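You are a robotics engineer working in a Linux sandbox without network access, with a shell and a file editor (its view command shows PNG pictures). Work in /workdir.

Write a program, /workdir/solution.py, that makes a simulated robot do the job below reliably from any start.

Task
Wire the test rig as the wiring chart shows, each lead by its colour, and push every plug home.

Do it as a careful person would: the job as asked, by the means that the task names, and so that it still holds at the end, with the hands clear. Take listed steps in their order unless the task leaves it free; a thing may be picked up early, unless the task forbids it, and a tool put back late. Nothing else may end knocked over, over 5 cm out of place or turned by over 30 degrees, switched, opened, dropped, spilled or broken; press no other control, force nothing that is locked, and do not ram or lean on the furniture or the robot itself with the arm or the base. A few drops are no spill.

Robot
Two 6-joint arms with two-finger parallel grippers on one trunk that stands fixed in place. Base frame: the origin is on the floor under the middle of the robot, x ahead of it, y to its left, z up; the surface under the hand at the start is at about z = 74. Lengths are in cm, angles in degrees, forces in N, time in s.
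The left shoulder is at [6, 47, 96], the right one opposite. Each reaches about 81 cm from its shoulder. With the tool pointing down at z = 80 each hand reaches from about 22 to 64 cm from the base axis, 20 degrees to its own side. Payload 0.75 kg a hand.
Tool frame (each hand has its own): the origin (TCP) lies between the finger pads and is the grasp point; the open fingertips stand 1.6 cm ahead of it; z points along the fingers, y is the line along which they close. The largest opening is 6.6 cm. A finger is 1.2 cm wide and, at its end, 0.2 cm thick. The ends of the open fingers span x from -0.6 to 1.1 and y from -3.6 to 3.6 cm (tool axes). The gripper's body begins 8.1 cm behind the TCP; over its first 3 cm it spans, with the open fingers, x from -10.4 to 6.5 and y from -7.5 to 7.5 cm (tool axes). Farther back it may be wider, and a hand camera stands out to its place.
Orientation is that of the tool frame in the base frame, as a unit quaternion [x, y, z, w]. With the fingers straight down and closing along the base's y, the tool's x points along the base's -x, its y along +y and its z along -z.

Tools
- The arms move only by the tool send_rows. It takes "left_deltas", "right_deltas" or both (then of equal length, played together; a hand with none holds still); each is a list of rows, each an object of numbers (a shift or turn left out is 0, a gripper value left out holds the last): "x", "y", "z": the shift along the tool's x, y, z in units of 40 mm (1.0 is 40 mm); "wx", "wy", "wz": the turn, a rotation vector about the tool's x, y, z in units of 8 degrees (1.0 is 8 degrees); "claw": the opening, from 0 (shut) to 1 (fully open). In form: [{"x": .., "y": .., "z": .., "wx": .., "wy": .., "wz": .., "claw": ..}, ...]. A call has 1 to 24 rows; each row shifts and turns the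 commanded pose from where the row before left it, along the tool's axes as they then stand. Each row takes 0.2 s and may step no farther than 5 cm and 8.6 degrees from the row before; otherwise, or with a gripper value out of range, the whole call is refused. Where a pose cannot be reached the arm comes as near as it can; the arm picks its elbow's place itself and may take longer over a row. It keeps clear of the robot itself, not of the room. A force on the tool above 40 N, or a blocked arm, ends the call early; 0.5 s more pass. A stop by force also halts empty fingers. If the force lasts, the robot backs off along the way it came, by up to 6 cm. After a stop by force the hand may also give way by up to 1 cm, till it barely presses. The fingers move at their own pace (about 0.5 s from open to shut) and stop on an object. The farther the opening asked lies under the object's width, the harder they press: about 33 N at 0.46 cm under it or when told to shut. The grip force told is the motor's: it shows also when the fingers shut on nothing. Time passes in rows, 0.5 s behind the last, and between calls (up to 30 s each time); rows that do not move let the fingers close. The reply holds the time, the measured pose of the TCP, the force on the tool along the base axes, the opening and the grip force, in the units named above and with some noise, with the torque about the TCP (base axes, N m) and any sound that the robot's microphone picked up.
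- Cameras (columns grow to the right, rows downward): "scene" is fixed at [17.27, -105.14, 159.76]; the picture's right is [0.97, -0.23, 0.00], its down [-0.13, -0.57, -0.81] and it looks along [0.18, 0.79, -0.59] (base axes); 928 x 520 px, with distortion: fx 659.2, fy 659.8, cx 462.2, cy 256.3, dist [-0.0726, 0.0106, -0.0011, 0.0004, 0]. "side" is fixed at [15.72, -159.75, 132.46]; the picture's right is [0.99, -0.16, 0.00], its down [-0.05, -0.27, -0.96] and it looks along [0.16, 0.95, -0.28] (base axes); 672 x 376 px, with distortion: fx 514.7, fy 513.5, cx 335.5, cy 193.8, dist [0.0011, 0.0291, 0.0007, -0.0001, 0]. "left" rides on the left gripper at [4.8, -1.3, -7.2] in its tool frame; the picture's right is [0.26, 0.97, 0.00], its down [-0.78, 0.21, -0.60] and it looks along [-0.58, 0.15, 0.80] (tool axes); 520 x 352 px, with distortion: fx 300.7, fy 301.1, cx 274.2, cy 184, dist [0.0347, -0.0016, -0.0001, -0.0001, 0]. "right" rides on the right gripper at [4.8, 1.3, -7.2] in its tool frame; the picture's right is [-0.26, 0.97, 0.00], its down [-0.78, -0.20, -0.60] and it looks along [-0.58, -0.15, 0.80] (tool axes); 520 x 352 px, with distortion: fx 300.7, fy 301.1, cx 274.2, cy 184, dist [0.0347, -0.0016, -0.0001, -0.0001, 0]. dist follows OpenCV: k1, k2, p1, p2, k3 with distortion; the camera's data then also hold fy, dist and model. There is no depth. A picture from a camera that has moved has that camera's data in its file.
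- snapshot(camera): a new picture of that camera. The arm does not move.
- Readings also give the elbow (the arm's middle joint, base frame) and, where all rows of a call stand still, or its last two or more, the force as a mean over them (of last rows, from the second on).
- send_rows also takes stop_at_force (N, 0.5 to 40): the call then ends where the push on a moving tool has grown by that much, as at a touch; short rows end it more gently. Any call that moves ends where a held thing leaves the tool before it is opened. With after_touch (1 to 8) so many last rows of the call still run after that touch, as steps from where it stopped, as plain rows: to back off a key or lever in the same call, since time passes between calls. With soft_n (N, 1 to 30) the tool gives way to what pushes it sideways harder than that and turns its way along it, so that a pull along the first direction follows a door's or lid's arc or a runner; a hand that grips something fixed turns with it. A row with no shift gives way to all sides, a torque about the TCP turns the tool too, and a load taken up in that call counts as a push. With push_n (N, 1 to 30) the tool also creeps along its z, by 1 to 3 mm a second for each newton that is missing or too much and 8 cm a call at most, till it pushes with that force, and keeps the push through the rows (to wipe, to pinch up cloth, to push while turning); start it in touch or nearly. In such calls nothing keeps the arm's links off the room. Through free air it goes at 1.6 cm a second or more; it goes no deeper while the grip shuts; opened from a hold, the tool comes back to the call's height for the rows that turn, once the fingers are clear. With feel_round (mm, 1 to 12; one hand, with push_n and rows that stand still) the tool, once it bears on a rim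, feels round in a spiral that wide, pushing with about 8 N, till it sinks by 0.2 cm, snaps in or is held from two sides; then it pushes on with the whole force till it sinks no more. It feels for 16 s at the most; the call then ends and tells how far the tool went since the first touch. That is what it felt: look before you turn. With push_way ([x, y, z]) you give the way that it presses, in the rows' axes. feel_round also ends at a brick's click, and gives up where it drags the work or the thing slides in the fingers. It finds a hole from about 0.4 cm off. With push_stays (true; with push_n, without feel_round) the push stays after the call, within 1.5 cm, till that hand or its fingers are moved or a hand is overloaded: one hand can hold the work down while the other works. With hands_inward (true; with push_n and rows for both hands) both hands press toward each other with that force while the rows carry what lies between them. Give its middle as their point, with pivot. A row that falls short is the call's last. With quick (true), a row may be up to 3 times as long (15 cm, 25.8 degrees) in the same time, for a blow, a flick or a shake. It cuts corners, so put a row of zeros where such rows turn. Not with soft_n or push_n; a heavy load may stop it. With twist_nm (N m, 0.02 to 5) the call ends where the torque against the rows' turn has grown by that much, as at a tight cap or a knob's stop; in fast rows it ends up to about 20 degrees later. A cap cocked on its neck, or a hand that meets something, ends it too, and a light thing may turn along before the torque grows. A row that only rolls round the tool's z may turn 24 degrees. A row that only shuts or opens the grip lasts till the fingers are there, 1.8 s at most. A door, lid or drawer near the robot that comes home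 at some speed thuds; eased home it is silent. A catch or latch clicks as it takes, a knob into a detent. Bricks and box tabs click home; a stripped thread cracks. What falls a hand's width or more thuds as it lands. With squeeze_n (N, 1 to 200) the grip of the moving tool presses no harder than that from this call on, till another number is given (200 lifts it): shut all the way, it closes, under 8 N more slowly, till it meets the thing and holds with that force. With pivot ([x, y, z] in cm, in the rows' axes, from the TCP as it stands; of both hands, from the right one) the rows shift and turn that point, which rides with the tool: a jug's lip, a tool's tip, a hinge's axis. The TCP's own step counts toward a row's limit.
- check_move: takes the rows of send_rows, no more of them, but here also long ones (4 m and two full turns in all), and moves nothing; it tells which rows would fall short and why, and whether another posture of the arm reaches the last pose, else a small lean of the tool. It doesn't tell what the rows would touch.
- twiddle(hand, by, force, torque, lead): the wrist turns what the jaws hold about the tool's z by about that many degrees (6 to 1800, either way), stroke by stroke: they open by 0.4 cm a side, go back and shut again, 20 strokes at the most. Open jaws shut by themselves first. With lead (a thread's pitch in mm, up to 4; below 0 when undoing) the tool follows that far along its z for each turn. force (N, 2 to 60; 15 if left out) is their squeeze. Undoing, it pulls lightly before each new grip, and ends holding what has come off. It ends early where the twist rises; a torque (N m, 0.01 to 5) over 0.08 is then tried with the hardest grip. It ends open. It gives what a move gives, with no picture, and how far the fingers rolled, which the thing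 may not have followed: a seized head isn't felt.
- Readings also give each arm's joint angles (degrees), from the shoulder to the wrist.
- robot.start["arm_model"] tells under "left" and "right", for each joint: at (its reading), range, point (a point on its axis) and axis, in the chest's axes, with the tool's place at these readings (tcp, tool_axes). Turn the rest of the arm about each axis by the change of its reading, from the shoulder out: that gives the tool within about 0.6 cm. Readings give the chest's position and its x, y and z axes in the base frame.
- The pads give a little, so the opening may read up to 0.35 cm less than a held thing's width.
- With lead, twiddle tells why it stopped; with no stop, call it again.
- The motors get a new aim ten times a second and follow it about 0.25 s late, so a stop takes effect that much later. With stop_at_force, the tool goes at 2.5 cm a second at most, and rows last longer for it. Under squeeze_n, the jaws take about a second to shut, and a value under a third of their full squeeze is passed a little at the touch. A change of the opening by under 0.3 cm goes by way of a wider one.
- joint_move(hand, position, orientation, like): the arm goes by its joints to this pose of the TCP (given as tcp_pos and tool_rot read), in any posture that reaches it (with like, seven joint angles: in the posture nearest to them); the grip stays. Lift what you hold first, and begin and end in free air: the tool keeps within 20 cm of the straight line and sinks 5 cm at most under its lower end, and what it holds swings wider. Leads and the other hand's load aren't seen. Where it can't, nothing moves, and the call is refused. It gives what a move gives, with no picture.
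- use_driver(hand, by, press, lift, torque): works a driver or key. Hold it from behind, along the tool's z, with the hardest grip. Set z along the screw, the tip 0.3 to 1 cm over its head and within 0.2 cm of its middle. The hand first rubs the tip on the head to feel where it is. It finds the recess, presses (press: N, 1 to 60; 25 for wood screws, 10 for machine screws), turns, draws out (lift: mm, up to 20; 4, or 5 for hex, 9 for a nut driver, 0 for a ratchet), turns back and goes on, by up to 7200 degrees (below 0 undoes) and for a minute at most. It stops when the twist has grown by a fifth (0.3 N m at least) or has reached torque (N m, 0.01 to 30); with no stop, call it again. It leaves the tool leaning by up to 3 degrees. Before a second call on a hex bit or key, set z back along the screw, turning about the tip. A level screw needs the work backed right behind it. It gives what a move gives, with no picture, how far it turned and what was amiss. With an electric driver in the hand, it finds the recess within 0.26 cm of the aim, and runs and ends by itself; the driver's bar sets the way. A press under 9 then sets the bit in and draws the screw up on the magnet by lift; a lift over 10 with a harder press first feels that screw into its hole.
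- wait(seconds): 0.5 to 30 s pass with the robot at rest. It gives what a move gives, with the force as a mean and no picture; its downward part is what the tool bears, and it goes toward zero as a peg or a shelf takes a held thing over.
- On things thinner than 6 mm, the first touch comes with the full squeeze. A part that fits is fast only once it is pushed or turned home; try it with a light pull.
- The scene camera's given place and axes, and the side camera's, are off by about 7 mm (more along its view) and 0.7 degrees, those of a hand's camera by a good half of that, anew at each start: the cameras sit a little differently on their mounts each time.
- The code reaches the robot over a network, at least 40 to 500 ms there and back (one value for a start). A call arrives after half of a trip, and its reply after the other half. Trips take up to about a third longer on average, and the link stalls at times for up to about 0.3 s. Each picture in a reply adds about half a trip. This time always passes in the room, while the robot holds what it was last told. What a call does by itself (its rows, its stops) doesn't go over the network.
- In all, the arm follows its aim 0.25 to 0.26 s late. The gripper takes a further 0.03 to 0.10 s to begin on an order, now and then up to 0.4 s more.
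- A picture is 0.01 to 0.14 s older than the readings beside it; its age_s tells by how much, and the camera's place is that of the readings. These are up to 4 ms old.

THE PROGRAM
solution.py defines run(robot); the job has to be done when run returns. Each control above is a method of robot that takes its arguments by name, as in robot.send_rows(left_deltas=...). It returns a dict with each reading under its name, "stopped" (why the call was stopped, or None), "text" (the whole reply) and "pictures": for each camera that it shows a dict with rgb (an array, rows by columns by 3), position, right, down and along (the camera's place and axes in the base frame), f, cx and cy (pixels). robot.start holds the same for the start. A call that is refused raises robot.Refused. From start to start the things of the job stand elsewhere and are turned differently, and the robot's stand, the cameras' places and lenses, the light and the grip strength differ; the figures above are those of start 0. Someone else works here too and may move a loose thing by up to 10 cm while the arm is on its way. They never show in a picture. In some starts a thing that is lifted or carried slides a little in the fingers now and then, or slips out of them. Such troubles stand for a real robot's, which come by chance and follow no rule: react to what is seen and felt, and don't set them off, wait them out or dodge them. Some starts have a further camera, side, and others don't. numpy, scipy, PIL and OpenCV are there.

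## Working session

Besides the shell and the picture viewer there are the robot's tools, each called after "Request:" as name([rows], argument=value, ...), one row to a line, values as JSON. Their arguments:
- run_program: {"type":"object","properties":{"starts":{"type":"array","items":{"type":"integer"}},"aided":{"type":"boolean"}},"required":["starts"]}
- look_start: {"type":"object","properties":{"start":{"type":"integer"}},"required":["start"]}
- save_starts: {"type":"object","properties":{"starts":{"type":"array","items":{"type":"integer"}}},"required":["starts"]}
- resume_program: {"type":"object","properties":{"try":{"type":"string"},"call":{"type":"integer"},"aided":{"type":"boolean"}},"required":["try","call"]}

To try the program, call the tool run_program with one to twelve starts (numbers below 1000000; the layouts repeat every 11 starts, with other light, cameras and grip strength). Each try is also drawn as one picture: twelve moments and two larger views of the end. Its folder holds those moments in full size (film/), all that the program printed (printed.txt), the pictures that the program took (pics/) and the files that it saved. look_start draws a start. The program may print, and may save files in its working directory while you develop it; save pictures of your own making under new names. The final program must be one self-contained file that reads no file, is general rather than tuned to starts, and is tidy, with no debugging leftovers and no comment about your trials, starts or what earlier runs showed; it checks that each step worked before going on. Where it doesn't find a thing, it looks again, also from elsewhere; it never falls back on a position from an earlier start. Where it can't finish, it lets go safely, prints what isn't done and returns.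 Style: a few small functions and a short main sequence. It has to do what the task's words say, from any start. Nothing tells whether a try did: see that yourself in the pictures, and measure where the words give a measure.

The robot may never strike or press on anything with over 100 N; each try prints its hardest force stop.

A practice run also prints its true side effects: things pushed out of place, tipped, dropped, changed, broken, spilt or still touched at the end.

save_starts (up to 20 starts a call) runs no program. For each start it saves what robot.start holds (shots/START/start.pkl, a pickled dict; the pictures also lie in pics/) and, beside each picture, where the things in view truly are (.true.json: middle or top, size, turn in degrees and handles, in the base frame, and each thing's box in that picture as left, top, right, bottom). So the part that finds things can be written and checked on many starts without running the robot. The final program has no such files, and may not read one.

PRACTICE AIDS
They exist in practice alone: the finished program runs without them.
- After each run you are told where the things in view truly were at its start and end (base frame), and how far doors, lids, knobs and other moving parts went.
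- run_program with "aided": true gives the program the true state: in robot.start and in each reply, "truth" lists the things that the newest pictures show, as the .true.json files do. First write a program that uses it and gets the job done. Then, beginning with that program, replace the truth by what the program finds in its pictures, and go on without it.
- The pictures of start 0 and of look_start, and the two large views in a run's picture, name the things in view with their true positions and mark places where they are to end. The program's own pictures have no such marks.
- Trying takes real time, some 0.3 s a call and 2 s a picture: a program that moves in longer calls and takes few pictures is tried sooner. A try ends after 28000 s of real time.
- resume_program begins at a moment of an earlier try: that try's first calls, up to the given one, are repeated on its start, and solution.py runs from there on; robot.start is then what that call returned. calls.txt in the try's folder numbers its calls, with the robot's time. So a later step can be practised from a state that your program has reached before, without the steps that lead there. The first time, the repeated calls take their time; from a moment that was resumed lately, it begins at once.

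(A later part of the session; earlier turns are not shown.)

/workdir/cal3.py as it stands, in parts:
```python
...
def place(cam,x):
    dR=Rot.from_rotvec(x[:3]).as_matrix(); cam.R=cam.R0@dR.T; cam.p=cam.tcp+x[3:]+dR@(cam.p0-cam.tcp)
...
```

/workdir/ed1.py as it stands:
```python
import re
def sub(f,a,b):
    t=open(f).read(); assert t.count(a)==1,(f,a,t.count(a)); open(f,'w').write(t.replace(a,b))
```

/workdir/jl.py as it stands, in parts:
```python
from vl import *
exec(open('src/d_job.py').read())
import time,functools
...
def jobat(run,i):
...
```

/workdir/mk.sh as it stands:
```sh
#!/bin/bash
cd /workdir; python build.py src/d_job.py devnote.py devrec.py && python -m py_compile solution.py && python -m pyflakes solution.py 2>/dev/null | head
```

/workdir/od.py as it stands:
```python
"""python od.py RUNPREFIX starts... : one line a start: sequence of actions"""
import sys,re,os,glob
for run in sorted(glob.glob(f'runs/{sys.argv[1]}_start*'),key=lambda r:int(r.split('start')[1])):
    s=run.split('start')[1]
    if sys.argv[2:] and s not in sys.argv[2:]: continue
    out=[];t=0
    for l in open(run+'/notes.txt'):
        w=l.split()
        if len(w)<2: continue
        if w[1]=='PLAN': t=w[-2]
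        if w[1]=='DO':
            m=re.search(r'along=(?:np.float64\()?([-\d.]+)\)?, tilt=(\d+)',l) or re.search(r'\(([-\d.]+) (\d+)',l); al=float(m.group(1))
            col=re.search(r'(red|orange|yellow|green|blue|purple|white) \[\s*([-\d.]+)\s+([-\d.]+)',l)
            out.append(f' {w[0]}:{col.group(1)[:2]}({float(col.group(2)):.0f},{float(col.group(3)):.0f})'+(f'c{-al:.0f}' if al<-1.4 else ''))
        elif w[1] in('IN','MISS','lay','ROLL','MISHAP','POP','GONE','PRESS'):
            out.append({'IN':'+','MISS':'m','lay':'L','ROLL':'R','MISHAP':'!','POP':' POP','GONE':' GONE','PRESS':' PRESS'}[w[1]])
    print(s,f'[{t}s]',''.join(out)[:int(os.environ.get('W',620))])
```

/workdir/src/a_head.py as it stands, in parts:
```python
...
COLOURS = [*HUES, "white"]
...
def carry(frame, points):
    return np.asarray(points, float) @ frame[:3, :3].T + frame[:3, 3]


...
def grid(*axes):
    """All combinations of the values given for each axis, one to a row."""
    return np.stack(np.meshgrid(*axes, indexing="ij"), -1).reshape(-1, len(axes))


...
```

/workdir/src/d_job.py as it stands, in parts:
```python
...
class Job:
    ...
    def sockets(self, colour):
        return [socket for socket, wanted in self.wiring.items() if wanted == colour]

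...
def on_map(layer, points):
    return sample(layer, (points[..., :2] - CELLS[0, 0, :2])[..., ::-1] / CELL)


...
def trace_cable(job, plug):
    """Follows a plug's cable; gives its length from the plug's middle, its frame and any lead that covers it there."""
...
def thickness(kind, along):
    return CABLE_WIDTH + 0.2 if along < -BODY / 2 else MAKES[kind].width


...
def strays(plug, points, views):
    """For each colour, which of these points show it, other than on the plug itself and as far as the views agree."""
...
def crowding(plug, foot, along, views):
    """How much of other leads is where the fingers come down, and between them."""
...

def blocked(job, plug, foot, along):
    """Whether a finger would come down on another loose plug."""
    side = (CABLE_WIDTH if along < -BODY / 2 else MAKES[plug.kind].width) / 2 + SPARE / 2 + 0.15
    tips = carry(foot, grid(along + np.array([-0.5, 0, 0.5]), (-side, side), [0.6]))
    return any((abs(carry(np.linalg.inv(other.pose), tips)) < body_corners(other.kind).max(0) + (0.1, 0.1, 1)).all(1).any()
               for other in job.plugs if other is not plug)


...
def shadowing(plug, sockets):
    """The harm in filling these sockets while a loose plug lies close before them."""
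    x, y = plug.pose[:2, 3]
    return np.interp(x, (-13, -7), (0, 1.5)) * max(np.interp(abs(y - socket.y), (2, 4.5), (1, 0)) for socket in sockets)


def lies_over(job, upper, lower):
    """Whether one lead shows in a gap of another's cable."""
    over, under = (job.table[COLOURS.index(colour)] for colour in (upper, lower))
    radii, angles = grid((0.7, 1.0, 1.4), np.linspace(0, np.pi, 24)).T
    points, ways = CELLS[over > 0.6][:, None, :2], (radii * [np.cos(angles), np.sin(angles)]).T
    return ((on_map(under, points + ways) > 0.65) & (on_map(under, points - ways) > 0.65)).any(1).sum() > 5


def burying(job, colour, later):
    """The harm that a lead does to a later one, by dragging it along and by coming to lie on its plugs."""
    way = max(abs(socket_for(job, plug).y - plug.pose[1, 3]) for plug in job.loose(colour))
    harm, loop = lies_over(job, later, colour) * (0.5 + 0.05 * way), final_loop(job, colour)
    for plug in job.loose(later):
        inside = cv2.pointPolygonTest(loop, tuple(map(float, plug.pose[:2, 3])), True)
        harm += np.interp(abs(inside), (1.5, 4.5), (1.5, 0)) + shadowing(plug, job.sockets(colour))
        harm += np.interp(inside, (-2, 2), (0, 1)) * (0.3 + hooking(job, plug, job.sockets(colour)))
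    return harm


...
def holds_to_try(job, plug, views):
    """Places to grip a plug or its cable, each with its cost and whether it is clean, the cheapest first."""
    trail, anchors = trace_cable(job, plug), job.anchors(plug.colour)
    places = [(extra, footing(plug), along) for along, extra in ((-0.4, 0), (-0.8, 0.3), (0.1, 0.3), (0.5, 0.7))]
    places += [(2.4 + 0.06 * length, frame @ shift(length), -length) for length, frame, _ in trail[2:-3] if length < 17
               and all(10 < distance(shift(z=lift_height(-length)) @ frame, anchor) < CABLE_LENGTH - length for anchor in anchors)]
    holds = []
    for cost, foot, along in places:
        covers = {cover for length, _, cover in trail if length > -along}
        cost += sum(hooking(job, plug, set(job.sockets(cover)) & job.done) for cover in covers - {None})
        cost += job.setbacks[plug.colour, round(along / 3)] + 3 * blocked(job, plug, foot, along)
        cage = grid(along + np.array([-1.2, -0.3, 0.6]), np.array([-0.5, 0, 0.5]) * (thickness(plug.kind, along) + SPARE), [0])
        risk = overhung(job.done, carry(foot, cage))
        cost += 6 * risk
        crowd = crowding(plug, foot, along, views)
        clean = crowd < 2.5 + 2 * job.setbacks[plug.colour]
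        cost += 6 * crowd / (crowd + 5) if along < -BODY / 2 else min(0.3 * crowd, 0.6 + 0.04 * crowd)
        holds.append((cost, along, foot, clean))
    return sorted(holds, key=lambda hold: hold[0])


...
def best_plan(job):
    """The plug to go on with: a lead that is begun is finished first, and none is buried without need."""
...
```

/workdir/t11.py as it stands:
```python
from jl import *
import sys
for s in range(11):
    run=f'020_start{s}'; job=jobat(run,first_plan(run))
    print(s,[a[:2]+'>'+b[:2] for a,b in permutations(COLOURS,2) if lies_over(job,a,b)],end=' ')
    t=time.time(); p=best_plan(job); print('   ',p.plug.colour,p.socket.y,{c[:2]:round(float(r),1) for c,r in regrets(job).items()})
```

View /workdir/v/a.png

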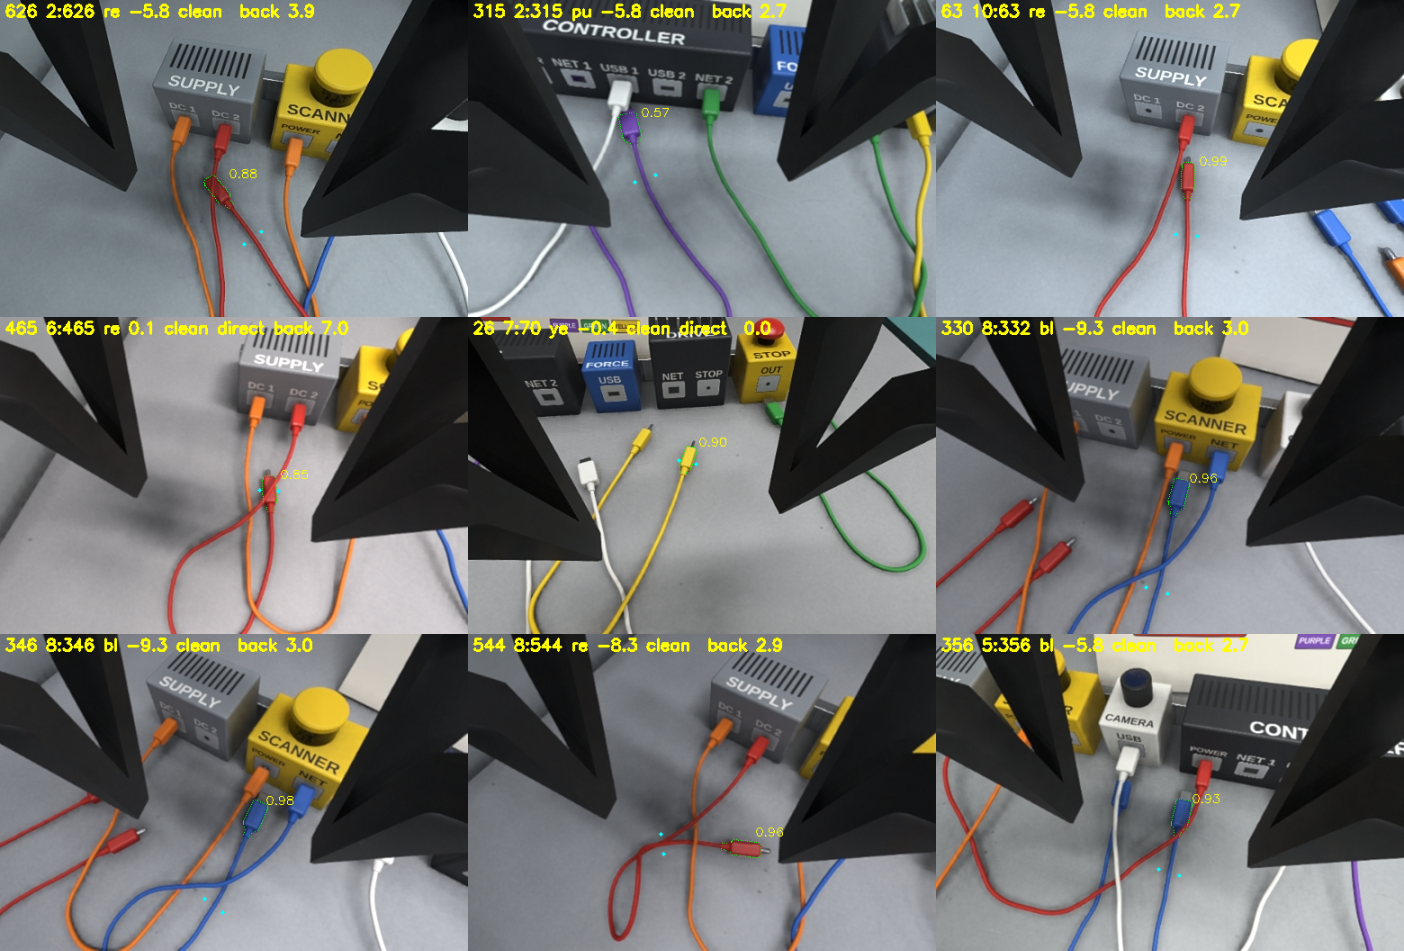

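```bash
cd /workdir && python - <<'E'
from ed1 import sub
D='src/d_job.py'
sub(D,'''    over, under = (job.table[COLOURS.index(colour)] for colour in (upper, lower))
''','''    over, under = (job.table[COLOURS.index(colour)] for colour in (upper, lower))
    thin = under - cv2.blur(under, (13, 13))
''')
sub(D,"((on_map(under, points + ways) > 0.65) & (on_map(under, points - ways) > 0.65))","((on_map(thin, points + ways) > 0.45) & (on_map(thin, points - ways) > 0.45))")
sub(D,"+ shadowing(plug, job.sockets(colour))","+ 0.5 * shadowing(plug, job.sockets(colour))")
sub(D,'''def blocked(job''','''def crossed(plug, foot, along):
    """Whether the lead's own other half runs across it near this place."""
    side = thickness(plug.kind, along) / 2 + 0.5
    flanks = grid((-side, side), along + np.arange(-2.6, 2.7, 0.2), [0.3])[:, [1, 0, 2]]
    return strays(plug, carry(foot, flanks), [plug.view])[COLOURS.index(plug.colour)].reshape(2, -1).any(1).all()


def blocked(job''')
sub(D,"        crowd = crowding(plug, foot, along, views)\n","        crowd = crowding(plug, foot, along, views) + 6 * crossed(plug, foot, along)\n")
E
python t11.py | cut -c1-150; cat > t14.py <<'E'
from jl import *
import sys
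for a in sys.argv[1:]:
    run,i=a.split(':'); run=run if '_' in run else '020_start'+run; job=jobat(run,int(i)); plan=best_plan(job)
    p=plan.plug if plan else job.plugs[0]
    print(a,p.colour,'trail',len(trace_cable(job,p)),plan and plan.grip,' '.join('%.1f:%.1f%s'%(al,c,'' if cl else '*') for c,al,f,cl in sorted(holds_to_try(job,p,[p.view]),key=lambda h:-h[1])))
E
python t14.py 6:465 8:544 2:626 8:332
```

```text
0 ['pu>wh']     red 8.8 {'bl': 6.0, 'gr': 5.2, 'or': 4.0, 'pu': 5.7, 're': 0.0, 'wh': 5.8, 'ye': 0.0}
1 ['or>bl']     red 8.8 {'bl': 3.2, 'gr': 4.3, 'or': 1.6, 'pu': 2.6, 're': 0.0, 'wh': 5.2, 'ye': 0.0}
2 ['pu>wh']     orange 40.160000000000004 {'bl': 4.2, 'gr': 4.5, 'or': 0.0, 'pu': 3.1, 're': 0.5, 'wh': 1.9, 'ye': 1.9}
3 ['ye>gr', 'bl>re']     red 8.8 {'bl': 0.3, 'gr': 4.5, 'or': 0.9, 'pu': 5.2, 're': 0.0, 'wh': 7.4, 'ye': 3.0}
4 ['or>bl', 'bl>or']     yellow -36.32 {'bl': 1.2, 'gr': 6.7, 'or': 5.4, 'pu': 8.3, 're': 0.0, 'wh': 2.8, 'ye': 0.0}
5 []     yellow -36.32 {'bl': 3.9, 'gr': 6.1, 'or': 0.0, 'pu': 2.7, 're': 1.4, 'wh': 8.7, 'ye': 0.0}
6 ['or>pu', 'gr>ye']     orange 40.160000000000004 {'bl': 4.6, 'gr': 6.9, 'or': 0.0, 'pu': 2.9, 're': 1.2, 'wh': 4.1, 'ye': 1.1}
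7 ['or>pu', 'ye>wh', 'pu>or', 'wh>ye']     yellow -36.32 {'bl': 3.0, 'gr': 1.7, 'or': 4.4, 'pu': 4.6, 're': 0.0, 'wh': 3.4, 'ye': 0.4}
8 ['pu>wh', 'wh>pu']     orange 40.160000000000004 {'bl': 3.4, 'gr': 4.2, 'or': 0.0, 'pu': 4.5, 're': 5.9, 'wh': 5.0, 'ye': 0.2}
9 ['or>pu', 'wh>ye']     red 8.8 {'bl': 2.4, 'gr': 4.1, 'or': 5.1, 'pu': 5.1, 're': 0.0, 'wh': 7.9, 'ye': 0.9}
10 ['or>pu', 'ye>wh', 'bl>or', 'pu>or', 'pu>bl']     red 8.8 {'bl': 3.3, 'gr': 2.5, 'or': 2.6, 'pu': 1.0, 're': 0.0, 'wh': 3.4, 'ye': 1.0}
6:465 red trail 22 Grip(along=-0.4, tilt=16, facing=False) 0.5:8.1* 0.1:7.4* -0.4:6.9* -0.8:7.2* -3.3:8.2 -3.8:8.2 -4.3:8.2 -4.8:8.2 -5.3:10.9* -5.8:11.0* -6.3:11.0* -6.8:11.4* -7.3:12.1* -7.8:11.7* -8.3:11.7* -8.8:11.8* -9.3:11.9* -9.8:13.0* -10.3:13.5* -10.8:13.7* -11.3:8.3*
8:544 red trail 33 Grip(along=np.float64(-9.3), tilt=2, facing=False) 0.5:6.3 0.1:5.9 -0.4:5.6 -0.8:5.9 -3.3:10.8* -3.8:11.7* -4.3:13.0* -4.8:7.9* -5.3:7.8* -5.8:7.6* -6.3:6.8* -6.8:7.2* -7.3:7.2* -7.8:6.9* -8.3:6.2* -8.8:6.2* -9.3:3.0 -9.8:3.0 -10.3:4.7 -10.8:6.3* -11.3:5.8* -11.8:6.6* -12.3:5.9* -12.8:4.2 -13.3:3.6 -13.8:3.2 -14.3:3.3 -14.8:3.3 -15.3:3.3
2:626 red trail 21 Grip(along=np.float64(-5.8), tilt=2, facing=False) 0.5:5.9* 0.1:4.8* -0.4:4.3* -0.8:3.9* -5.8:3.9 -6.3:4.2 -6.8:4.7 -7.3:4.5 -7.8:6.3* -8.3:6.9* -8.8:7.6* -9.3:7.2* -9.8:7.5* -10.3:5.8* -10.8:5.1*
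8:332 blue trail 21 Grip(along=np.float64(-9.3), tilt=2, facing=False) 0.5:3.7* 0.1:4.0* -0.4:3.7* -0.8:4.4* -6.3:7.0* -6.8:7.0* -7.3:6.9* -7.8:6.8* -8.3:7.0* -8.8:6.3* -9.3:3.0 -9.8:3.0 -10.3:3.0 -10.8:3.0
```

```bash
cd /workdir && ./mk.sh && rm -rf src_022 && cp -r src src_022
```

```text
(no output)
```

Request:
run_program(starts=[22,23,24,25,26,27,28,29,30,31,32])

```text
start 22: the program ran to its end; ended at 994 s after 745 calls; force stops 0; side effects: none; picture: runs/022_start22/film.png
truly, at the start (base frame, cm): red lead middle [36.0, 39.3, 74.3]; red plug middle [48.0, 42.7, 74.6], turned -89.0 degrees; red plug middle [48.2, 36.5, 74.6], turned -89.0 degrees; orange lead middle [35.6, 17.8, 74.7]; orange plug middle [47.8, 17.9, 74.6], turned -101.0 degrees; orange plug middle [46.6, 11.8, 74.6], turned -101.0 degrees; blue lead middle [26.2, 18.0, 74.2]; blue plug middle [36.3, 25.8, 74.7], turned -67.0 degrees; blue plug middle [38.7, 20.1, 74.7], turned -67.0 degrees; white lead middle [34.0, -6.0, 74.3]; white plug middle [46.5, -5.1, 74.6], turned -100.0 degrees; white plug middle [45.4, -11.2, 74.6], turned -100.0 degrees; purple lead middle [39.1, 7.8, 74.3]; purple plug middle [51.6, 6.4, 74.6], turned -111.0 degrees; purple plug middle [49.4, 0.6, 74.6], turned -111.0 degrees; green lead middle [36.4, -37.9, 74.3]
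truly, at the end (base frame, cm): red lead middle [44.7, 26.3, 76.1]; red plug middle [53.8, 37.4, 77.2], turned -91.0 degrees; red plug middle [53.8, 10.4, 77.2], turned -90.0 degrees; orange lead middle [42.4, 33.4, 75.9]; orange plug middle [53.8, 41.7, 77.2], turned -89.0 degrees; orange plug middle [53.8, 30.2, 77.2], turned -90.0 degrees; blue lead middle [42.5, 15.8, 75.7]; blue plug middle [53.9, 25.8, 77.3], turned -90.0 degrees; blue plug middle [54.0, 6.0, 77.3], turned -90.0 degrees; white lead middle [44.4, 5.4, 75.8]; white plug middle [53.7, 18.2, 77.2], turned -88.0 degrees; white plug middle [53.8, 1.6, 77.2], turned -90.0 degrees; purple lead middle [43.0, -8.6, 75.7]; purple plug middle [53.8, -2.8, 77.2], turned 90.0 degrees; purple plug middle [53.8, -15.0, 77.2], turned 89.0 degrees; green lead middle [42.9, -12.5, 75.6]
Trouble with the green lead: the fingers shut on nothing

start 23: the program ran to its end; ended at 784 s after 547 calls; force stops 0; side effects: none; picture: runs/022_start23/film.png
truly, at the start (base frame, cm): red lead middle [33.1, 37.8, 74.3]; red plug middle [44.9, 42.1, 74.6], turned -85.0 degrees; red plug middle [45.5, 35.9, 74.6], turned -85.0 degrees; orange lead middle [37.8, 18.1, 74.8]; orange plug middle [50.1, 19.4, 74.6], turned -99.0 degrees; orange plug middle [49.1, 13.2, 74.6], turned -99.0 degrees; blue lead middle [29.7, 17.3, 74.3]; blue plug middle [41.8, 21.0, 74.7], turned -87.0 degrees; blue plug middle [42.1, 14.8, 74.7], turned -87.0 degrees; white lead middle [34.2, -5.6, 74.4]; white plug middle [47.0, -6.9, 74.6], turned -110.0 degrees; white plug middle [44.1, -12.5, 74.6], turned -108.0 degrees; purple lead middle [33.7, -1.0, 74.4]; purple plug middle [44.1, 6.1, 74.6], turned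 -73.0 degrees; purple plug middle [46.0, 0.2, 74.6], turned -72.0 degrees; green lead middle [34.9, -38.9, 74.3]
truly, at the end (base frame, cm): red lead middle [43.6, 23.7, 75.6]; red plug middle [53.7, 37.2, 77.2], turned -86.0 degrees; red plug middle [53.8, 10.4, 77.1], turned -90.0 degrees; orange lead middle [42.1, 35.2, 75.8]; orange plug middle [53.8, 41.7, 77.2], turned -89.0 degrees; orange plug middle [53.8, 30.2, 77.2], turned -90.0 degrees; blue lead middle [42.7, 15.2, 75.5]; blue plug middle [53.9, 25.8, 77.3], turned -89.0 degrees; blue plug middle [54.0, 6.0, 77.2], turned -90.0 degrees; white lead middle [43.0, 6.9, 75.7]; white plug middle [53.8, 18.2, 77.2], turned -88.0 degrees; white plug middle [53.8, 1.6, 77.1], turned -89.0 degrees; purple lead middle [42.3, -6.6, 75.8]; purple plug middle [53.8, -2.7, 77.3], turned -92.0 degrees; purple plug middle [53.8, -15.0, 77.2], turned -91.0 degrees; green lead middle [45.7, -13.0, 75.9]
Trouble with the green lead: stopped in row 3 (right hand): the held thing left the tool; the commanded pose is now the measured one

start 24: the program ran to its end; ended at 1637 s after 1023 calls; force stops 0; side effects: none; picture: runs/022_start24/film.png
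truly, at the start (base frame, cm): red lead middle [37.5, 41.0, 74.4]; red plug middle [50.2, 45.3, 74.6], turned -82.0 degrees; red plug middle [48.7, 40.0, 74.6], turned -80.0 degrees; orange lead middle [31.5, 15.1, 74.3]; orange plug middle [43.4, 19.3, 74.6], turned -85.0 degrees; orange plug middle [43.9, 13.1, 74.6], turned -85.0 degrees; blue lead middle [41.0, 33.4, 74.4]; blue plug middle [53.4, 33.9, 74.7], turned -103.0 degrees; blue plug middle [52.6, 27.8, 74.7], turned -102.0 degrees; white lead middle [38.5, -9.0, 74.3]; white plug middle [50.4, -5.4, 74.6], turned -87.0 degrees; white plug middle [50.7, -11.6, 74.6], turned -87.0 degrees; purple lead middle [40.2, 3.0, 74.3]; purple plug middle [52.0, 7.2, 74.6], turned -85.0 degrees; purple plug middle [52.6, 1.0, 74.6], turned -85.0 degrees; green lead middle [29.4, -33.2, 74.4]
truly, at the end (base frame, cm): red lead middle [44.5, 25.0, 76.1]; red plug middle [53.7, 37.2, 77.2], turned -88.0 degrees; red plug middle [53.7, 10.5, 77.2], turned -93.0 degrees; orange lead middle [44.0, 30.3, 76.0]; orange plug middle [53.6, 41.6, 77.2], turned -87.0 degrees; orange plug middle [53.8, 30.2, 77.3], turned -90.0 degrees; blue lead middle [40.0, 16.2, 75.5]; blue plug middle [44.6, 27.6, 74.7], turned -114.0 degrees; blue plug middle [54.0, 6.1, 77.2], turned -92.0 degrees; white lead middle [42.3, 11.0, 75.6]; white plug middle [53.8, 18.3, 77.2], turned -89.0 degrees; white plug middle [53.7, 1.6, 77.3], turned -90.0 degrees; purple lead middle [42.0, -9.0, 75.5]; purple plug middle [53.8, -2.8, 77.2], turned -89.0 degrees; purple plug middle [53.8, -15.1, 77.2], turned -90.0 degrees; green lead middle [42.6, -17.2, 75.8]
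Trouble with the white lead: the fingers shut on nothing
Trouble with the white lead: the fingers shut on nothing
Trouble with the white lead: the fingers shut on nothing
The plug has come out of SCANNER socket 1
The plug has come out of SCANNER socket 2
Trouble with the blue lead: the fingers shut on nothing
Trouble with the red lead: a finger came down on something
Trouble with the red lead: a finger came down on something
The plug has come out of SCANNER socket 1
Not wired: SCANNER socket 2

start 25: the program ran to its end; ended at 772 s after 469 calls; force stops 0; side effects: none; picture: runs/022_start25/film.png
truly, at the start (base frame, cm): red lead middle [34.0, 35.4, 74.4]; red plug middle [42.3, 45.0, 74.6], turned -59.0 degrees; red plug middle [45.6, 39.7, 74.6], turned -58.0 degrees; orange lead middle [33.7, 14.4, 74.3]; orange plug middle [44.4, 17.5, 74.6], turned -70.0 degrees; orange plug middle [46.5, 11.7, 74.6], turned -70.0 degrees; blue lead middle [29.1, 31.9, 74.4]; blue plug middle [41.8, 33.2, 74.7], turned -97.0 degrees; blue plug middle [40.6, 27.0, 74.7], turned -99.0 degrees; white lead middle [35.6, -5.9, 74.3]; white plug middle [47.4, -1.8, 74.6], turned -85.0 degrees; white plug middle [47.9, -8.0, 74.6], turned -86.0 degrees; purple lead middle [27.2, 9.1, 74.3]; purple plug middle [39.8, 8.7, 74.6], turned -106.0 degrees; purple plug middle [38.0, 2.7, 74.6], turned -106.0 degrees; green lead middle [34.8, -21.3, 74.3]
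truly, at the end (base frame, cm): red lead middle [39.0, 27.5, 76.0]; red plug middle [48.8, 42.3, 77.2], turned -89.0 degrees; red plug middle [48.7, 15.4, 77.2], turned -91.0 degrees; orange lead middle [37.3, 43.1, 75.6]; orange plug middle [48.8, 46.7, 77.2], turned -90.0 degrees; orange plug middle [48.8, 35.2, 77.3], turned -90.0 degrees; blue lead middle [38.0, 23.2, 75.7]; blue plug middle [49.0, 30.8, 77.2], turned -90.0 degrees; blue plug middle [48.9, 11.1, 77.2], turned -93.0 degrees; white lead middle [37.3, 14.0, 75.7]; white plug middle [48.7, 23.3, 77.2], turned -89.0 degrees; white plug middle [48.7, 6.6, 77.2], turned -90.0 degrees; purple lead middle [36.9, -4.0, 75.6]; purple plug middle [48.8, 2.2, 77.2], turned -90.0 degrees; purple plug middle [48.8, -10.0, 77.2], turned -91.0 degrees; green lead middle [37.7, -12.6, 75.5]

start 26: the program ran to its end; ended at 955 s after 657 calls; force stops 1, the hardest at 49 N; side effects: none; picture: runs/022_start26/film.png
truly, at the start (base frame, cm): red lead middle [28.0, 47.7, 74.3]; red plug middle [40.2, 44.9, 74.6], turned -117.0 degrees; red plug middle [37.3, 39.4, 74.6], turned -117.0 degrees; orange lead middle [27.4, 25.8, 74.4]; orange plug middle [39.0, 20.8, 74.7], turned -118.0 degrees; orange plug middle [35.1, 16.2, 74.7], turned -128.0 degrees; blue lead middle [31.0, 24.3, 74.4]; blue plug middle [40.3, 33.0, 74.7], turned -65.0 degrees; blue plug middle [43.2, 27.4, 74.7], turned -60.0 degrees; white lead middle [26.2, -9.9, 74.3]; white plug middle [36.8, -3.3, 74.6], turned -72.0 degrees; white plug middle [38.7, -9.2, 74.6], turned -72.0 degrees; purple lead middle [34.0, 3.6, 74.3]; purple plug middle [46.6, 3.7, 74.6], turned -104.0 degrees; purple plug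 middle [45.1, -2.3, 74.6], turned -104.0 degrees; green lead middle [35.6, -36.4, 74.3]
truly, at the end (base frame, cm): red lead middle [39.5, 30.9, 75.7]; red plug middle [48.8, 42.3, 77.1], turned -89.0 degrees; red plug middle [48.8, 15.4, 77.2], turned -90.0 degrees; orange lead middle [37.4, 39.0, 75.7]; orange plug middle [48.8, 46.6, 77.2], turned -88.0 degrees; orange plug middle [48.8, 35.2, 77.2], turned -90.0 degrees; blue lead middle [37.8, 21.1, 75.8]; blue plug middle [49.0, 30.8, 77.3], turned -89.0 degrees; blue plug middle [49.0, 11.0, 77.2], turned -90.0 degrees; white lead middle [37.2, 15.1, 75.7]; white plug middle [48.8, 23.3, 77.3], turned -90.0 degrees; white plug middle [48.8, 6.7, 77.2], turned -92.0 degrees; purple lead middle [36.9, -4.3, 75.6]; purple plug middle [48.8, 2.2, 77.2], turned -90.0 degrees; purple plug middle [48.7, -10.1, 77.2], turned -90.0 degrees; green lead middle [45.3, -6.3, 77.2]
The plug has come out of CONTROLLER socket 1
Trouble with the blue lead: stopped in row 4 (left hand): the force on the tool passed its limit at 49 N (the readings are from after the stop); the commanded pose is now the measured one
Trouble with the blue lead: the fingers shut on nothing
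Trouble with the blue lead: the fingers shut on nothing

start 27: the program ran to its end; ended at 1586 s after 934 calls; force stops 0; side effects: none; picture: runs/022_start27/film.png
truly, at the start (base frame, cm): red lead middle [27.8, 41.5, 74.3]; red plug middle [39.5, 45.8, 74.6], turned -84.0 degrees; red plug middle [40.1, 39.6, 74.6], turned -84.0 degrees; orange lead middle [27.9, 16.3, 74.5]; orange plug middle [39.0, 11.0, 75.1], turned -128.0 degrees; orange plug middle [36.9, 7.9, 74.7], turned -120.0 degrees; blue lead middle [34.4, 13.7, 74.3]; blue plug middle [46.3, 18.6, 74.7], turned -88.0 degrees; blue plug middle [46.9, 12.3, 74.7], turned -80.0 degrees; white lead middle [29.9, -5.5, 74.3]; white plug middle [42.4, -5.4, 74.6], turned -104.0 degrees; white plug middle [40.9, -11.5, 74.6], turned -104.0 degrees; purple lead middle [34.4, 3.4, 74.3]; purple plug middle [46.6, 6.2, 74.6], turned -90.0 degrees; purple plug middle [46.4, 0.0, 74.6], turned -92.0 degrees; green lead middle [31.0, -34.7, 74.3]
truly, at the end (base frame, cm): red lead middle [38.7, 23.6, 76.2]; red plug middle [48.8, 37.3, 77.3], turned -89.0 degrees; red plug middle [48.8, 10.4, 77.3], turned -90.0 degrees; orange lead middle [36.9, 35.2, 75.4]; orange plug middle [48.8, 41.6, 77.1], turned -88.0 degrees; orange plug middle [48.8, 30.2, 77.2], turned -90.0 degrees; blue lead middle [37.7, 15.2, 75.7]; blue plug middle [48.9, 25.8, 77.3], turned -89.0 degrees; blue plug middle [49.0, 6.0, 77.2], turned -90.0 degrees; white lead middle [37.2, 10.2, 75.5]; white plug middle [48.8, 18.3, 77.2], turned -90.0 degrees; white plug middle [48.8, 1.6, 77.2], turned -92.0 degrees; purple lead middle [37.0, -8.7, 75.4]; purple plug middle [48.8, -2.8, 77.2], turned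 -90.0 degrees; purple plug middle [48.7, -15.1, 77.2], turned -91.0 degrees; green lead middle [40.8, -12.0, 76.6]
Trouble with the green lead: the fingers shut on nothing
Trouble with the green lead: the fingers shut on nothing
The plug has come out of DRIVE socket 1

start 28: the program ran to its end; ended at 695 s after 521 calls; force stops 0; side effects: none; picture: runs/022_start28/film.png
truly, at the start (base frame, cm): red lead middle [34.5, 52.2, 74.3]; red plug middle [46.9, 50.2, 74.6], turned -113.0 degrees; red plug middle [44.4, 44.5, 74.6], turned -113.0 degrees; orange lead middle [31.5, 16.3, 74.4]; orange plug middle [42.5, 22.3, 74.6], turned -75.0 degrees; orange plug middle [44.1, 16.3, 74.6], turned -76.0 degrees; blue lead middle [35.8, 27.0, 74.3]; blue plug middle [47.2, 32.5, 74.7], turned -79.0 degrees; blue plug middle [48.4, 26.5, 74.7], turned -79.0 degrees; white lead middle [34.8, -0.8, 74.3]; white plug middle [47.1, -3.4, 74.6], turned -116.0 degrees; white plug middle [44.4, -8.9, 74.6], turned -116.0 degrees; purple lead middle [40.6, 12.4, 74.3]; purple plug middle [52.8, 9.6, 74.6], turned -117.0 degrees; purple plug middle [50.0, 4.1, 74.6], turned -117.0 degrees; green lead middle [39.3, -21.5, 74.4]
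truly, at the end (base frame, cm): red lead middle [43.7, 28.7, 76.0]; red plug middle [53.8, 15.4, 77.3], turned -90.0 degrees; orange lead middle [41.9, 40.6, 75.4]; orange plug middle [53.8, 46.7, 77.2], turned -90.0 degrees; orange plug middle [53.8, 35.2, 77.2], turned -90.0 degrees; blue lead middle [42.5, 20.9, 75.6]; blue plug middle [53.9, 30.8, 77.2], turned -90.0 degrees; blue plug middle [54.0, 11.0, 77.3], turned -90.0 degrees; white lead middle [42.4, 13.5, 75.5]; white plug middle [53.8, 23.2, 77.3], turned -89.0 degrees; white plug middle [53.8, 6.6, 77.1], turned -90.0 degrees; purple lead middle [43.1, 0.1, 75.7]; purple plug middle [53.8, 2.2, 77.2], turned -90.0 degrees; purple plug middle [53.7, -10.0, 77.2], turned -92.0 degrees; green lead middle [42.6, -12.1, 75.6]; green plug middle [53.9, -2.2, 77.2], turned -90.0 degrees

start 29: the program ran to its end; ended at 1410 s after 935 calls; force stops 2, the hardest at 40 N; side effects: none; picture: runs/022_start29/film.png
truly, at the start (base frame, cm): red lead middle [35.5, 49.0, 74.3]; red plug middle [48.0, 48.0, 74.6], turned -109.0 degrees; red plug middle [46.0, 42.1, 74.6], turned -109.0 degrees; orange lead middle [29.0, 13.9, 74.3]; orange plug middle [38.4, 22.8, 74.6], turned -59.0 degrees; orange plug middle [40.5, 17.3, 74.7], turned -59.0 degrees; blue lead middle [34.7, 31.8, 74.3]; blue plug middle [46.7, 36.0, 74.7], turned -85.0 degrees; blue plug middle [47.2, 29.8, 74.7], turned -85.0 degrees; white lead middle [27.4, -8.0, 74.3]; white plug middle [38.2, -1.6, 74.6], turned -74.0 degrees; white plug middle [39.9, -7.6, 74.6], turned -74.0 degrees; purple lead middle [35.0, 8.2, 74.4]; purple plug middle [47.2, 10.9, 74.6], turned -89.0 degrees; purple plug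 middle [47.2, 4.9, 74.6], turned -93.0 degrees; green lead middle [35.8, -35.1, 74.3]
truly, at the end (base frame, cm): red lead middle [39.1, 27.7, 75.6]; red plug middle [48.7, 42.2, 77.1], turned -87.0 degrees; red plug middle [48.8, 15.4, 77.1], turned -91.0 degrees; orange lead middle [44.2, 31.4, 77.2]; orange plug middle [48.6, 46.2, 77.2], turned 104.0 degrees; orange plug middle [48.6, 34.8, 77.2], turned -81.0 degrees; blue lead middle [38.6, 22.8, 75.4]; blue plug middle [48.9, 30.8, 77.3], turned -89.0 degrees; blue plug middle [49.0, 11.0, 77.2], turned -91.0 degrees; white lead middle [40.5, 12.2, 76.4]; white plug middle [48.8, 23.3, 77.1], turned -89.0 degrees; white plug middle [48.8, 6.6, 77.1], turned -89.0 degrees; purple lead middle [43.5, 8.3, 77.4]; purple plug middle [45.6, 13.4, 75.4], turned -144.0 degrees; purple plug middle [48.7, -9.7, 77.2], turned -100.0 degrees; green lead middle [35.1, -8.7, 75.0]
Trouble with the green lead: stopped in row 3 (right hand): the force on the tool passed its limit at 40 N (the readings are from after the stop); the commanded pose is now the measured one
Trouble with the green lead: stopped in row 4 (right hand): the force on the tool passed its limit at 40 N (the readings are from after the stop); the commanded pose is now the measured one
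Trouble with the green lead: a finger came down on something
The plug has come out of SCANNER socket 1
The plug has come out of CONTROLLER socket 4
The plug has come out of SCANNER socket 1
The plug has come out of SUPPLY socket 1
The plug has come out of CONTROLLER socket 4
The plug has come out of FORCE socket 1
Trouble with the purple lead: the fingers shut on nothing
Trouble with the purple lead: the fingers shut on nothing
Trouble with the purple lead: the fingers shut on nothing
Trouble with the purple lead: the fingers shut on nothing
Stopped: stopped in row 5 (right hand): the arm was blocked; the commanded pose is now the measured one
Not wired: CONTROLLER socket 4
Not wired: DRIVE socket 1

start 30: the program ran to its end; ended at 1656 s after 1183 calls; force stops 1, the hardest at 40 N; side effects: none; picture: runs/022_start30/film.png
truly, at the start (base frame, cm): red lead middle [27.8, 52.1, 74.3]; red plug middle [40.0, 49.2, 74.6], turned -118.0 degrees; red plug middle [37.1, 43.7, 74.6], turned -118.0 degrees; orange lead middle [33.7, 23.7, 74.3]; orange plug middle [46.3, 24.6, 74.6], turned -100.0 degrees; orange plug middle [45.1, 18.5, 74.6], turned -100.0 degrees; blue lead middle [35.0, 40.0, 74.3]; blue plug middle [47.6, 40.2, 74.7], turned -103.0 degrees; blue plug middle [46.3, 34.1, 74.7], turned -103.0 degrees; white lead middle [31.8, 2.5, 74.3]; white plug middle [43.9, -0.9, 74.6], turned -115.0 degrees; white plug middle [40.7, -6.1, 74.6], turned -119.0 degrees; purple lead middle [33.3, 6.4, 74.3]; purple plug middle [44.6, 11.4, 74.6], turned -84.0 degrees; purple plug middle [46.0, 5.3, 74.6], turned -82.0 degrees; green lead middle [27.9, -34.1, 74.3]
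truly, at the end (base frame, cm): red lead middle [38.7, 28.9, 75.9]; red plug middle [48.7, 42.3, 77.3], turned -89.0 degrees; red plug middle [48.8, 15.4, 77.2], turned -90.0 degrees; orange lead middle [39.0, 35.8, 75.6]; orange plug middle [48.8, 46.6, 77.2], turned -87.0 degrees; orange plug middle [48.8, 35.2, 77.2], turned -90.0 degrees; blue lead middle [37.6, 21.5, 75.6]; blue plug middle [49.0, 30.8, 77.2], turned -89.0 degrees; blue plug middle [49.0, 11.0, 77.2], turned -91.0 degrees; white lead middle [37.7, 14.5, 75.1]; white plug middle [48.8, 23.3, 77.2], turned -89.0 degrees; white plug middle [48.8, 6.5, 77.2], turned -87.0 degrees; purple lead middle [31.2, 8.2, 74.8]; purple plug middle [33.5, -2.2, 74.8], turned 57.0 degrees; purple plug middle [47.3, 6.8, 74.8], turned 84.0 degrees; green lead middle [42.6, -3.4, 75.7]
Trouble with the white lead: the fingers shut on nothing
Trouble with the purple lead: stopped in row 6 (left hand): the force on the tool passed its limit at 40 N (the readings are from after the stop); the commanded pose is now the measured one
The plug has come out of SCANNER socket 1
The plug has come out of CONTROLLER socket 1
The plug has come out of CONTROLLER socket 3
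The plug has come out of CONTROLLER socket 4
Trouble with the purple lead: a finger came down on something
Trouble with the purple lead: the fingers caught more than the cable
Trouble with the purple lead: the fingers shut on nothing
Trouble with the purple lead: the fingers shut on nothing
Not wired: CONTROLLER socket 4
Not wired: FORCE socket 1

start 31: the program ran to its end; ended at 703 s after 517 calls; force stops 0; side effects: none; picture: runs/022_start31/film.png
truly, at the start (base frame, cm): red lead middle [34.9, 32.2, 74.3]; red plug middle [44.3, 40.4, 74.6], turned -63.0 degrees; red plug middle [47.1, 34.9, 74.6], turned -63.0 degrees; orange lead middle [32.8, 8.6, 74.4]; orange plug middle [45.3, 9.5, 74.6], turned -100.0 degrees; orange plug middle [44.2, 3.3, 74.6], turned -100.0 degrees; blue lead middle [35.3, 22.4, 74.3]; blue plug middle [47.0, 27.3, 74.7], turned -82.0 degrees; blue plug middle [48.0, 21.1, 74.7], turned -82.0 degrees; white lead middle [31.5, -11.2, 74.4]; white plug middle [42.0, -4.1, 74.6], turned -69.0 degrees; white plug middle [43.8, -10.0, 74.6], turned -70.0 degrees; purple lead middle [40.4, 5.3, 74.3]; purple plug middle [52.8, 5.1, 74.6], turned -106.0 degrees; purple plug middle [51.3, -0.9, 74.6], turned -105.0 degrees; green lead middle [30.8, -37.5, 74.3]
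truly, at the end (base frame, cm): red lead middle [44.0, 22.3, 75.9]; red plug middle [53.8, 37.3, 77.2], turned -89.0 degrees; red plug middle [53.8, 10.4, 77.2], turned -90.0 degrees; orange lead middle [41.9, 35.8, 75.7]; orange plug middle [53.8, 41.7, 77.2], turned -90.0 degrees; orange plug middle [53.8, 30.2, 77.3], turned -90.0 degrees; blue lead middle [43.1, 18.0, 75.7]; blue plug middle [54.0, 25.8, 77.3], turned -90.0 degrees; blue plug middle [54.0, 6.0, 77.2], turned -90.0 degrees; white lead middle [42.4, 9.0, 75.7]; white plug middle [53.8, 18.2, 77.3], turned -89.0 degrees; white plug middle [53.8, 1.6, 77.3], turned -91.0 degrees; purple lead middle [41.9, -9.1, 75.6]; purple plug middle [53.8, -2.8, 77.2], turned -90.0 degrees; purple plug middle [53.7, -15.1, 77.2], turned -90.0 degrees; green lead middle [42.3, -14.1, 75.6]

start 32: the program ran to its end; ended at 1544 s after 866 calls; force stops 1, the hardest at 54 N; side effects: none; picture: runs/022_start32/film.png
truly, at the start (base frame, cm): red lead middle [37.9, 40.7, 74.3]; red plug middle [50.3, 42.6, 74.6], turned -96.0 degrees; red plug middle [49.6, 36.4, 74.6], turned -96.0 degrees; orange lead middle [36.9, 7.8, 74.5]; orange plug middle [45.3, 17.1, 74.7], turned -59.0 degrees; orange plug middle [48.7, 11.9, 74.6], turned -55.0 degrees; blue lead middle [39.7, 13.3, 74.4]; blue plug middle [48.1, 22.8, 74.7], turned -54.0 degrees; blue plug middle [51.5, 17.6, 74.7], turned -56.0 degrees; white lead middle [38.5, -15.9, 74.3]; white plug middle [47.1, -7.0, 74.6], turned -58.0 degrees; white plug middle [50.5, -12.1, 74.6], turned -58.0 degrees; purple lead middle [35.7, 6.4, 74.8]; purple plug middle [48.2, 7.0, 74.7], turned -102.0 degrees; purple plug middle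 [47.0, 0.8, 74.6], turned -100.0 degrees; green lead middle [36.9, -32.2, 74.3]
truly, at the end (base frame, cm): red lead middle [48.4, 19.2, 76.7]; red plug middle [53.8, 37.0, 77.2], turned -82.0 degrees; red plug middle [53.8, 10.4, 77.1], turned -90.0 degrees; orange lead middle [42.0, 36.1, 75.5]; orange plug middle [53.8, 41.7, 77.2], turned -90.0 degrees; orange plug middle [53.8, 30.2, 77.2], turned -90.0 degrees; blue lead middle [44.6, 17.6, 75.5]; blue plug middle [53.9, 25.8, 77.2], turned -90.0 degrees; blue plug middle [53.9, 6.1, 77.3], turned -93.0 degrees; white lead middle [42.2, 10.0, 75.6]; white plug middle [53.8, 18.3, 77.1], turned -90.0 degrees; white plug middle [53.8, 1.6, 77.2], turned -92.0 degrees; purple lead middle [42.2, -8.3, 75.3]; purple plug middle [53.8, -2.8, 77.2], turned -90.0 degrees; purple plug middle [53.8, -15.1, 77.2], turned -90.0 degrees; green lead middle [44.0, -15.6, 75.5]
Trouble with the orange lead: the fingers shut on nothing
Trouble with the orange lead: the fingers shut on nothing
Trouble with the orange lead: the fingers shut on nothing
The plug has come out of CONTROLLER socket 2
The plug has come out of CONTROLLER socket 1
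Trouble with the red lead: a finger came down on something
The plug has come out of SCANNER socket 2
Trouble with the blue lead: stopped in row 1 (left hand): the force on the tool passed its limit at 54 N (the readings are from after the stop); the commanded pose is now the measured one
The plug has come out of DRIVE socket 2
```

```bash
cd /workdir && W=900 python od.py 022
```

```text
22 [884s]  49:re(-7,35)+ 73:re(-8,39)L 88:re(-11,39)+ 115:ye(-5,-21)+ 143:ye(-3,-17)mmmmmmmmL 229:ye(-10,-27)+ 254:or(-8,16)+ 279:or(-9,11)+ 305:wh(-9,-7)+ 333:wh(-10,-12)m+ 364:pu(-6,-1)c15L 380:pu(-14,-3)+ 412:bl(-19,24)m+ 445:bl(-15,17)+ 472:gr(-7,-43)+ 521:gr(-7,-36)c7L 566:gr(-8,-26)LR 587:pu(-14,3)+ 610:gr(-9,-25)c8L 631:gr(-10,-22)c3! 644:gr(-10,-23)c11L 659:gr(-14,-17)+ PRESS PRESS
23 [690s]  49:re(-10,34)+ 73:re(-10,39)+ 99:ye(-10,-27)+ 124:ye(-13,-22)+ 148:or(-5,18)+ 170:or(-6,11)+ 195:wh(-8,-9)+ 223:wh(-11,-14)+ 251:pu(-9,3)L 269:pu(-6,-20)+ 293:pu(-11,4)+ 319:bl(-13,15)L 334:bl(-21,8)+ 358:bl(-14,19)L 372:bl(-16,20)+ 398:gr(-8,-44)+ 427:gr(-8,-36)LR 440:gr(-12,-40)c13L! 454:gr(-13,-37)c10L 467:gr(-14,-32)c4L 482:gr(-10,-31)+ PRESS
24 [1581s]  49:or(-12,17)+ 74:or(-11,12)L 89:or(-15,20)+ 114:wh(-5,-7)L 130:wh(-8,-8)+ 157:wh(-5,-12)L 173:wh(-11,-11)! 188:wh(-11,-11)! 202:pu(-3,-1)+ 227:pu(-3,6)L 250:pu(-7,5)+ 277:wh(-19,-17)! 291:gr(-13,-33)+ 317:gr(-14,-40)+ 341:ye(-7,-25)+ 368:ye(-9,-20)+ 393:wh(-18,-15)mmmmmmmmL 478:bl(-2,32)+ 500:bl(-3,26)c11L GONE POP 531:or(-5,28)+ 552:bl(-7,25)c4L 574:bl(-9,24)+ 599:re(-9,34)c14L POP GONE 634:bl(-7,24)L 650:bl(-10,28)LR 665:bl(-11,32)LR 679:bl(-10,32)LR 693:bl(-10,31)LR 709:bl(-10,32)LR 723:bl(-11,21)LR 738:bl(-5,34)LR 772:bl(-7,34)c5! 786:re(-13,38)L 801:re(-14,41)+ 824:re(-14,33)! 836:re(-14,33)! 864:wh(-5,-1)c3L 884:re(-14,33)c11L 903:re(-11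,31)+ 924:bl(-2,18)c9L POP GONE 965:or(-4,27)+ 988:wh(-10,2)+
25 [697s]  49:re(-5,33)+ 74:re(-8,38)+ 96:or(-6,11)+ 118:or(-5,9)c8L 133:or(-7,16)+ 159:wh(-3,-8)+ 186:wh(-3,-13)+ 211:gr(-4,-32)+ 235:gr(-7,-37)+ 261:pu(-12,-3)m+ 293:pu(-10,2)c3L 308:pu(-13,6)+ 332:bl(-9,25)+ 356:bl(-8,20)+ 378:ye(-12,-18)c8L 393:ye(-15,-27)m+ 426:ye(-13,-16)+
26 [894s]  49:re(-10,38)+ 73:re(-13,33)+ 97:or(-11,14)L 112:or(-13,21)+ 135:or(-15,9)+ 162:bl(-8,23)LR 182:bl(-10,25)LR 196:bl(-10,25)LR POP GONE 218:re(-8,14)+ 242:ye(-7,-22)+ 267:ye(-5,-20)+ 291:wh(-13,-10)+ 321:wh(-11,-14)+ 347:pu(-5,-9)+ 372:pu(-3,-3)+ 398:gr(-2,-44)+ 421:bl(-10,29)c13L 436:bl(-18,25)! 446:bl(-18,25)c14! 457:bl(-18,25)c17! 469:bl(-16,24)c12L 485:bl(-18,32)c7L 501:bl(-12,43)L 517:bl(-8,5)+ 543:gr(-4,-37)c7L 562:gr(-9,-25)LR 577:gr(-13,-30)LR 594:bl(-13,37)+ 619:gr(-18,-30)+
27 [1522s]  50:ye(-12,-24)+ 75:ye(-8,-18)+ 103:or(-11,9)L 120:or(-10,31)+ 142:or(-13,8)+ 167:wh(-8,-7)+ 196:wh(-11,-10)+ 221:gr(-9,-43)+ 242:pu(-4,-2)c7L 258:pu(-9,-5)+ 280:pu(-3,4)c10L 296:pu(-6,-7)+ 321:bl(-4,11)+ 345:re(-10,38)c13L 364:re(-16,38)L 385:re(-13,42)+ 410:re(-14,32)+ 431:bl(-4,17)c13L 446:bl(-7,19)+ 595:gr(-6,-36)c4! 607:gr(-6,-36)c5L 620:gr(-9,-37)c11L 635:gr(-12,-32)c8L 680:gr(-13,-22)c5! 695:gr(-13,-23)LR 707:gr(-13,-21)c3L POP GONE 740:gr(-6,-23)c8L 755:gr(-5,-22)LR 769:gr(-9,-21)+ 835:gr(-16,-20)c4L 851:gr(-12,-10)LR 865:gr(-14,-12)c4L 880:gr(-19,-5)LR 894:gr(-20,-6)+
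28 [605s]  49:or(-13,16)m+ 81:or(-11,11)+ 105:ye(-14,-27)+ 130:ye(-13,-19)+ 159:wh(-8,-10)m+ 194:wh(-11,-15)+ 219:pu(-5,-3)L 233:pu(-8,-3)L 248:pu(-11,-4)L 263:pu(-2,3)+ 288:pu(-12,-7)+ 312:bl(-8,26)+ 336:bl(-7,20)+ 358:re(-11,38)c7L 373:re(-15,42)+ 396:re(-10,42)+ 418:gr(-3,-24)c3L 433:gr(-5,-24)+ 456:gr(-3,-31)+ PRESS
29 [1370s]  49:re(-4,36)+ 73:re(-3,39)L 87:re(-6,41)+ 111:or(-12,16)+ 135:or(-4,10)L 150:or(-13,10)+ 176:wh(-12,-8)+ 204:wh(-9,-14)L 220:wh(-15,-13)+ 246:gr(-3,-37)+ 271:gr(-3,-40)! 283:gr(-3,-40)! 295:ye(-12,-19)+ 321:gr(-4,-37)c3! 337:ye(-13,0)+ 363:pu(-11,8)m+ 396:pu(-9,5)L POP GONE GONE 433:or(-8,12)L 447:or(-9,19)L 461:or(-12,25)+ 485:bl(-3,23)+ 516:bl(-4,29)L GONE POP PRESS 564:or(-5,32)+ 586:bl(-5,31)+ 610:pu(-12,-1)L 624:pu(-14,-1)L 639:pu(-17,-3)+ 664:pu(-17,16)L 679:pu(-11,9)L POP GONE PRESS 727:pu(-15,6)L 741:pu(-17,8)m+ 772:or(-12,26)+ POP GONE GONE 814:pu(-5,-10)c6! 830:pu(-6,-10)c8! 845:pu(-7,-10)! 859:pu(-7,-10)c4! 877:pu(-8,-10)LR 893:pu(-11,-6)+ 920:gr(-8,-36)c8L
30 [1594s]  50:ye(-4,-29)+ 76:ye(-6,-23)+ 101:or(-4,18)+ 123:or(-5,13)+ 149:wh(-6,-8)m+ 189:wh(-10,-13)! 204:wh(-10,-13)+ 229:pu(-6,5)m+ 261:pu(-4,-0)! 280:gr(-10,-42)+ 303:gr(-11,-35)LR 325:bl(-4,28)c14L POP GONE 360:or(-8,27)+ 390:bl(-13,26)+ 420:bl(-8,31)+ 449:re(-13,37)+ 480:re(-10,40)L 495:re(-18,37)+ 601:gr(-14,-38)c12L 614:gr(-13,-37)c8L 629:gr(-12,-23)+ GONE 849:re(-2,9)+ POP 970:pu(-5,-1)L POP GONE GONE 1004:wh(-5,-12)L 1019:wh(-7,-14)LR 1038:wh(-10,-15)LR 1052:wh(-12,-13)+ 1080:pu(-4,-8)! 1091:pu(-3,-7)c3! 1105:pu(-3,-7)c13L 1122:pu(-9,0)c5! 1135:pu(-10,-0)! 1148:pu(-9,0)c8L
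31 [653s]  49:re(-8,33)+ 73:re(-10,38)+ 97:or(-10,8)+ 121:or(-11,4)+ 146:wh(-13,-6)L 161:pu(-4,-3)L 175:wh(-16,-3)+ 203:wh(-11,-11)m+ 236:ye(-6,-28)+ 262:ye(-3,-23)m+ 300:pu(-7,-3)+ 322:pu(-2,3)c10L 338:pu(-7,-8)+ 363:bl(-8,26)+ 386:bl(-7,19)+ 410:gr(-15,-31)c9L 423:gr(-19,-30)c5L 438:gr(-21,-22)+ 463:gr(-12,-37)L 479:gr(-14,-22)+
32 [1430s]  50:ye(-15,-25)+ 76:ye(-15,-19)+ 102:re(-6,35)+ 126:re(-5,39)+ 149:or(-10,16)+ 172:or(-6,9)! 185:bl(-8,21)+ 209:bl(-3,16)+ 232:or(-6,9)L 248:or(-7,13)L 263:or(-11,14)c12! 274:or(-11,14)c12! 288:wh(-8,-9)L 302:wh(-11,-7)L 317:pu(-10,1)L 331:or(-11,13)c4L POP GONE GONE 363:re(-6,22)c6! 373:re(-6,23)c14L POP GONE 398:re(-7,21)L 413:re(-7,26)+ 442:wh(-14,-2)+ 474:wh(-5,-12)+ 496:or(-15,20)c7L 514:or(-14,30)+ 537:pu(-21,17)L 552:pu(-19,1)+ 577:pu(-13,15)L 593:pu(-12,-3)+ 619:bl(0,21)c3L 635:bl(-4,21)+ 659:bl(-6,12)! 673:bl(-4,13)+ 696:gr(-6,-33)c14L POP GONE PRESS 743:ye(-4,-29)+ 765:gr(-9,-30)c12L 780:gr(-15,-28)+ 805:gr(-6,-25)+ PRESS
```

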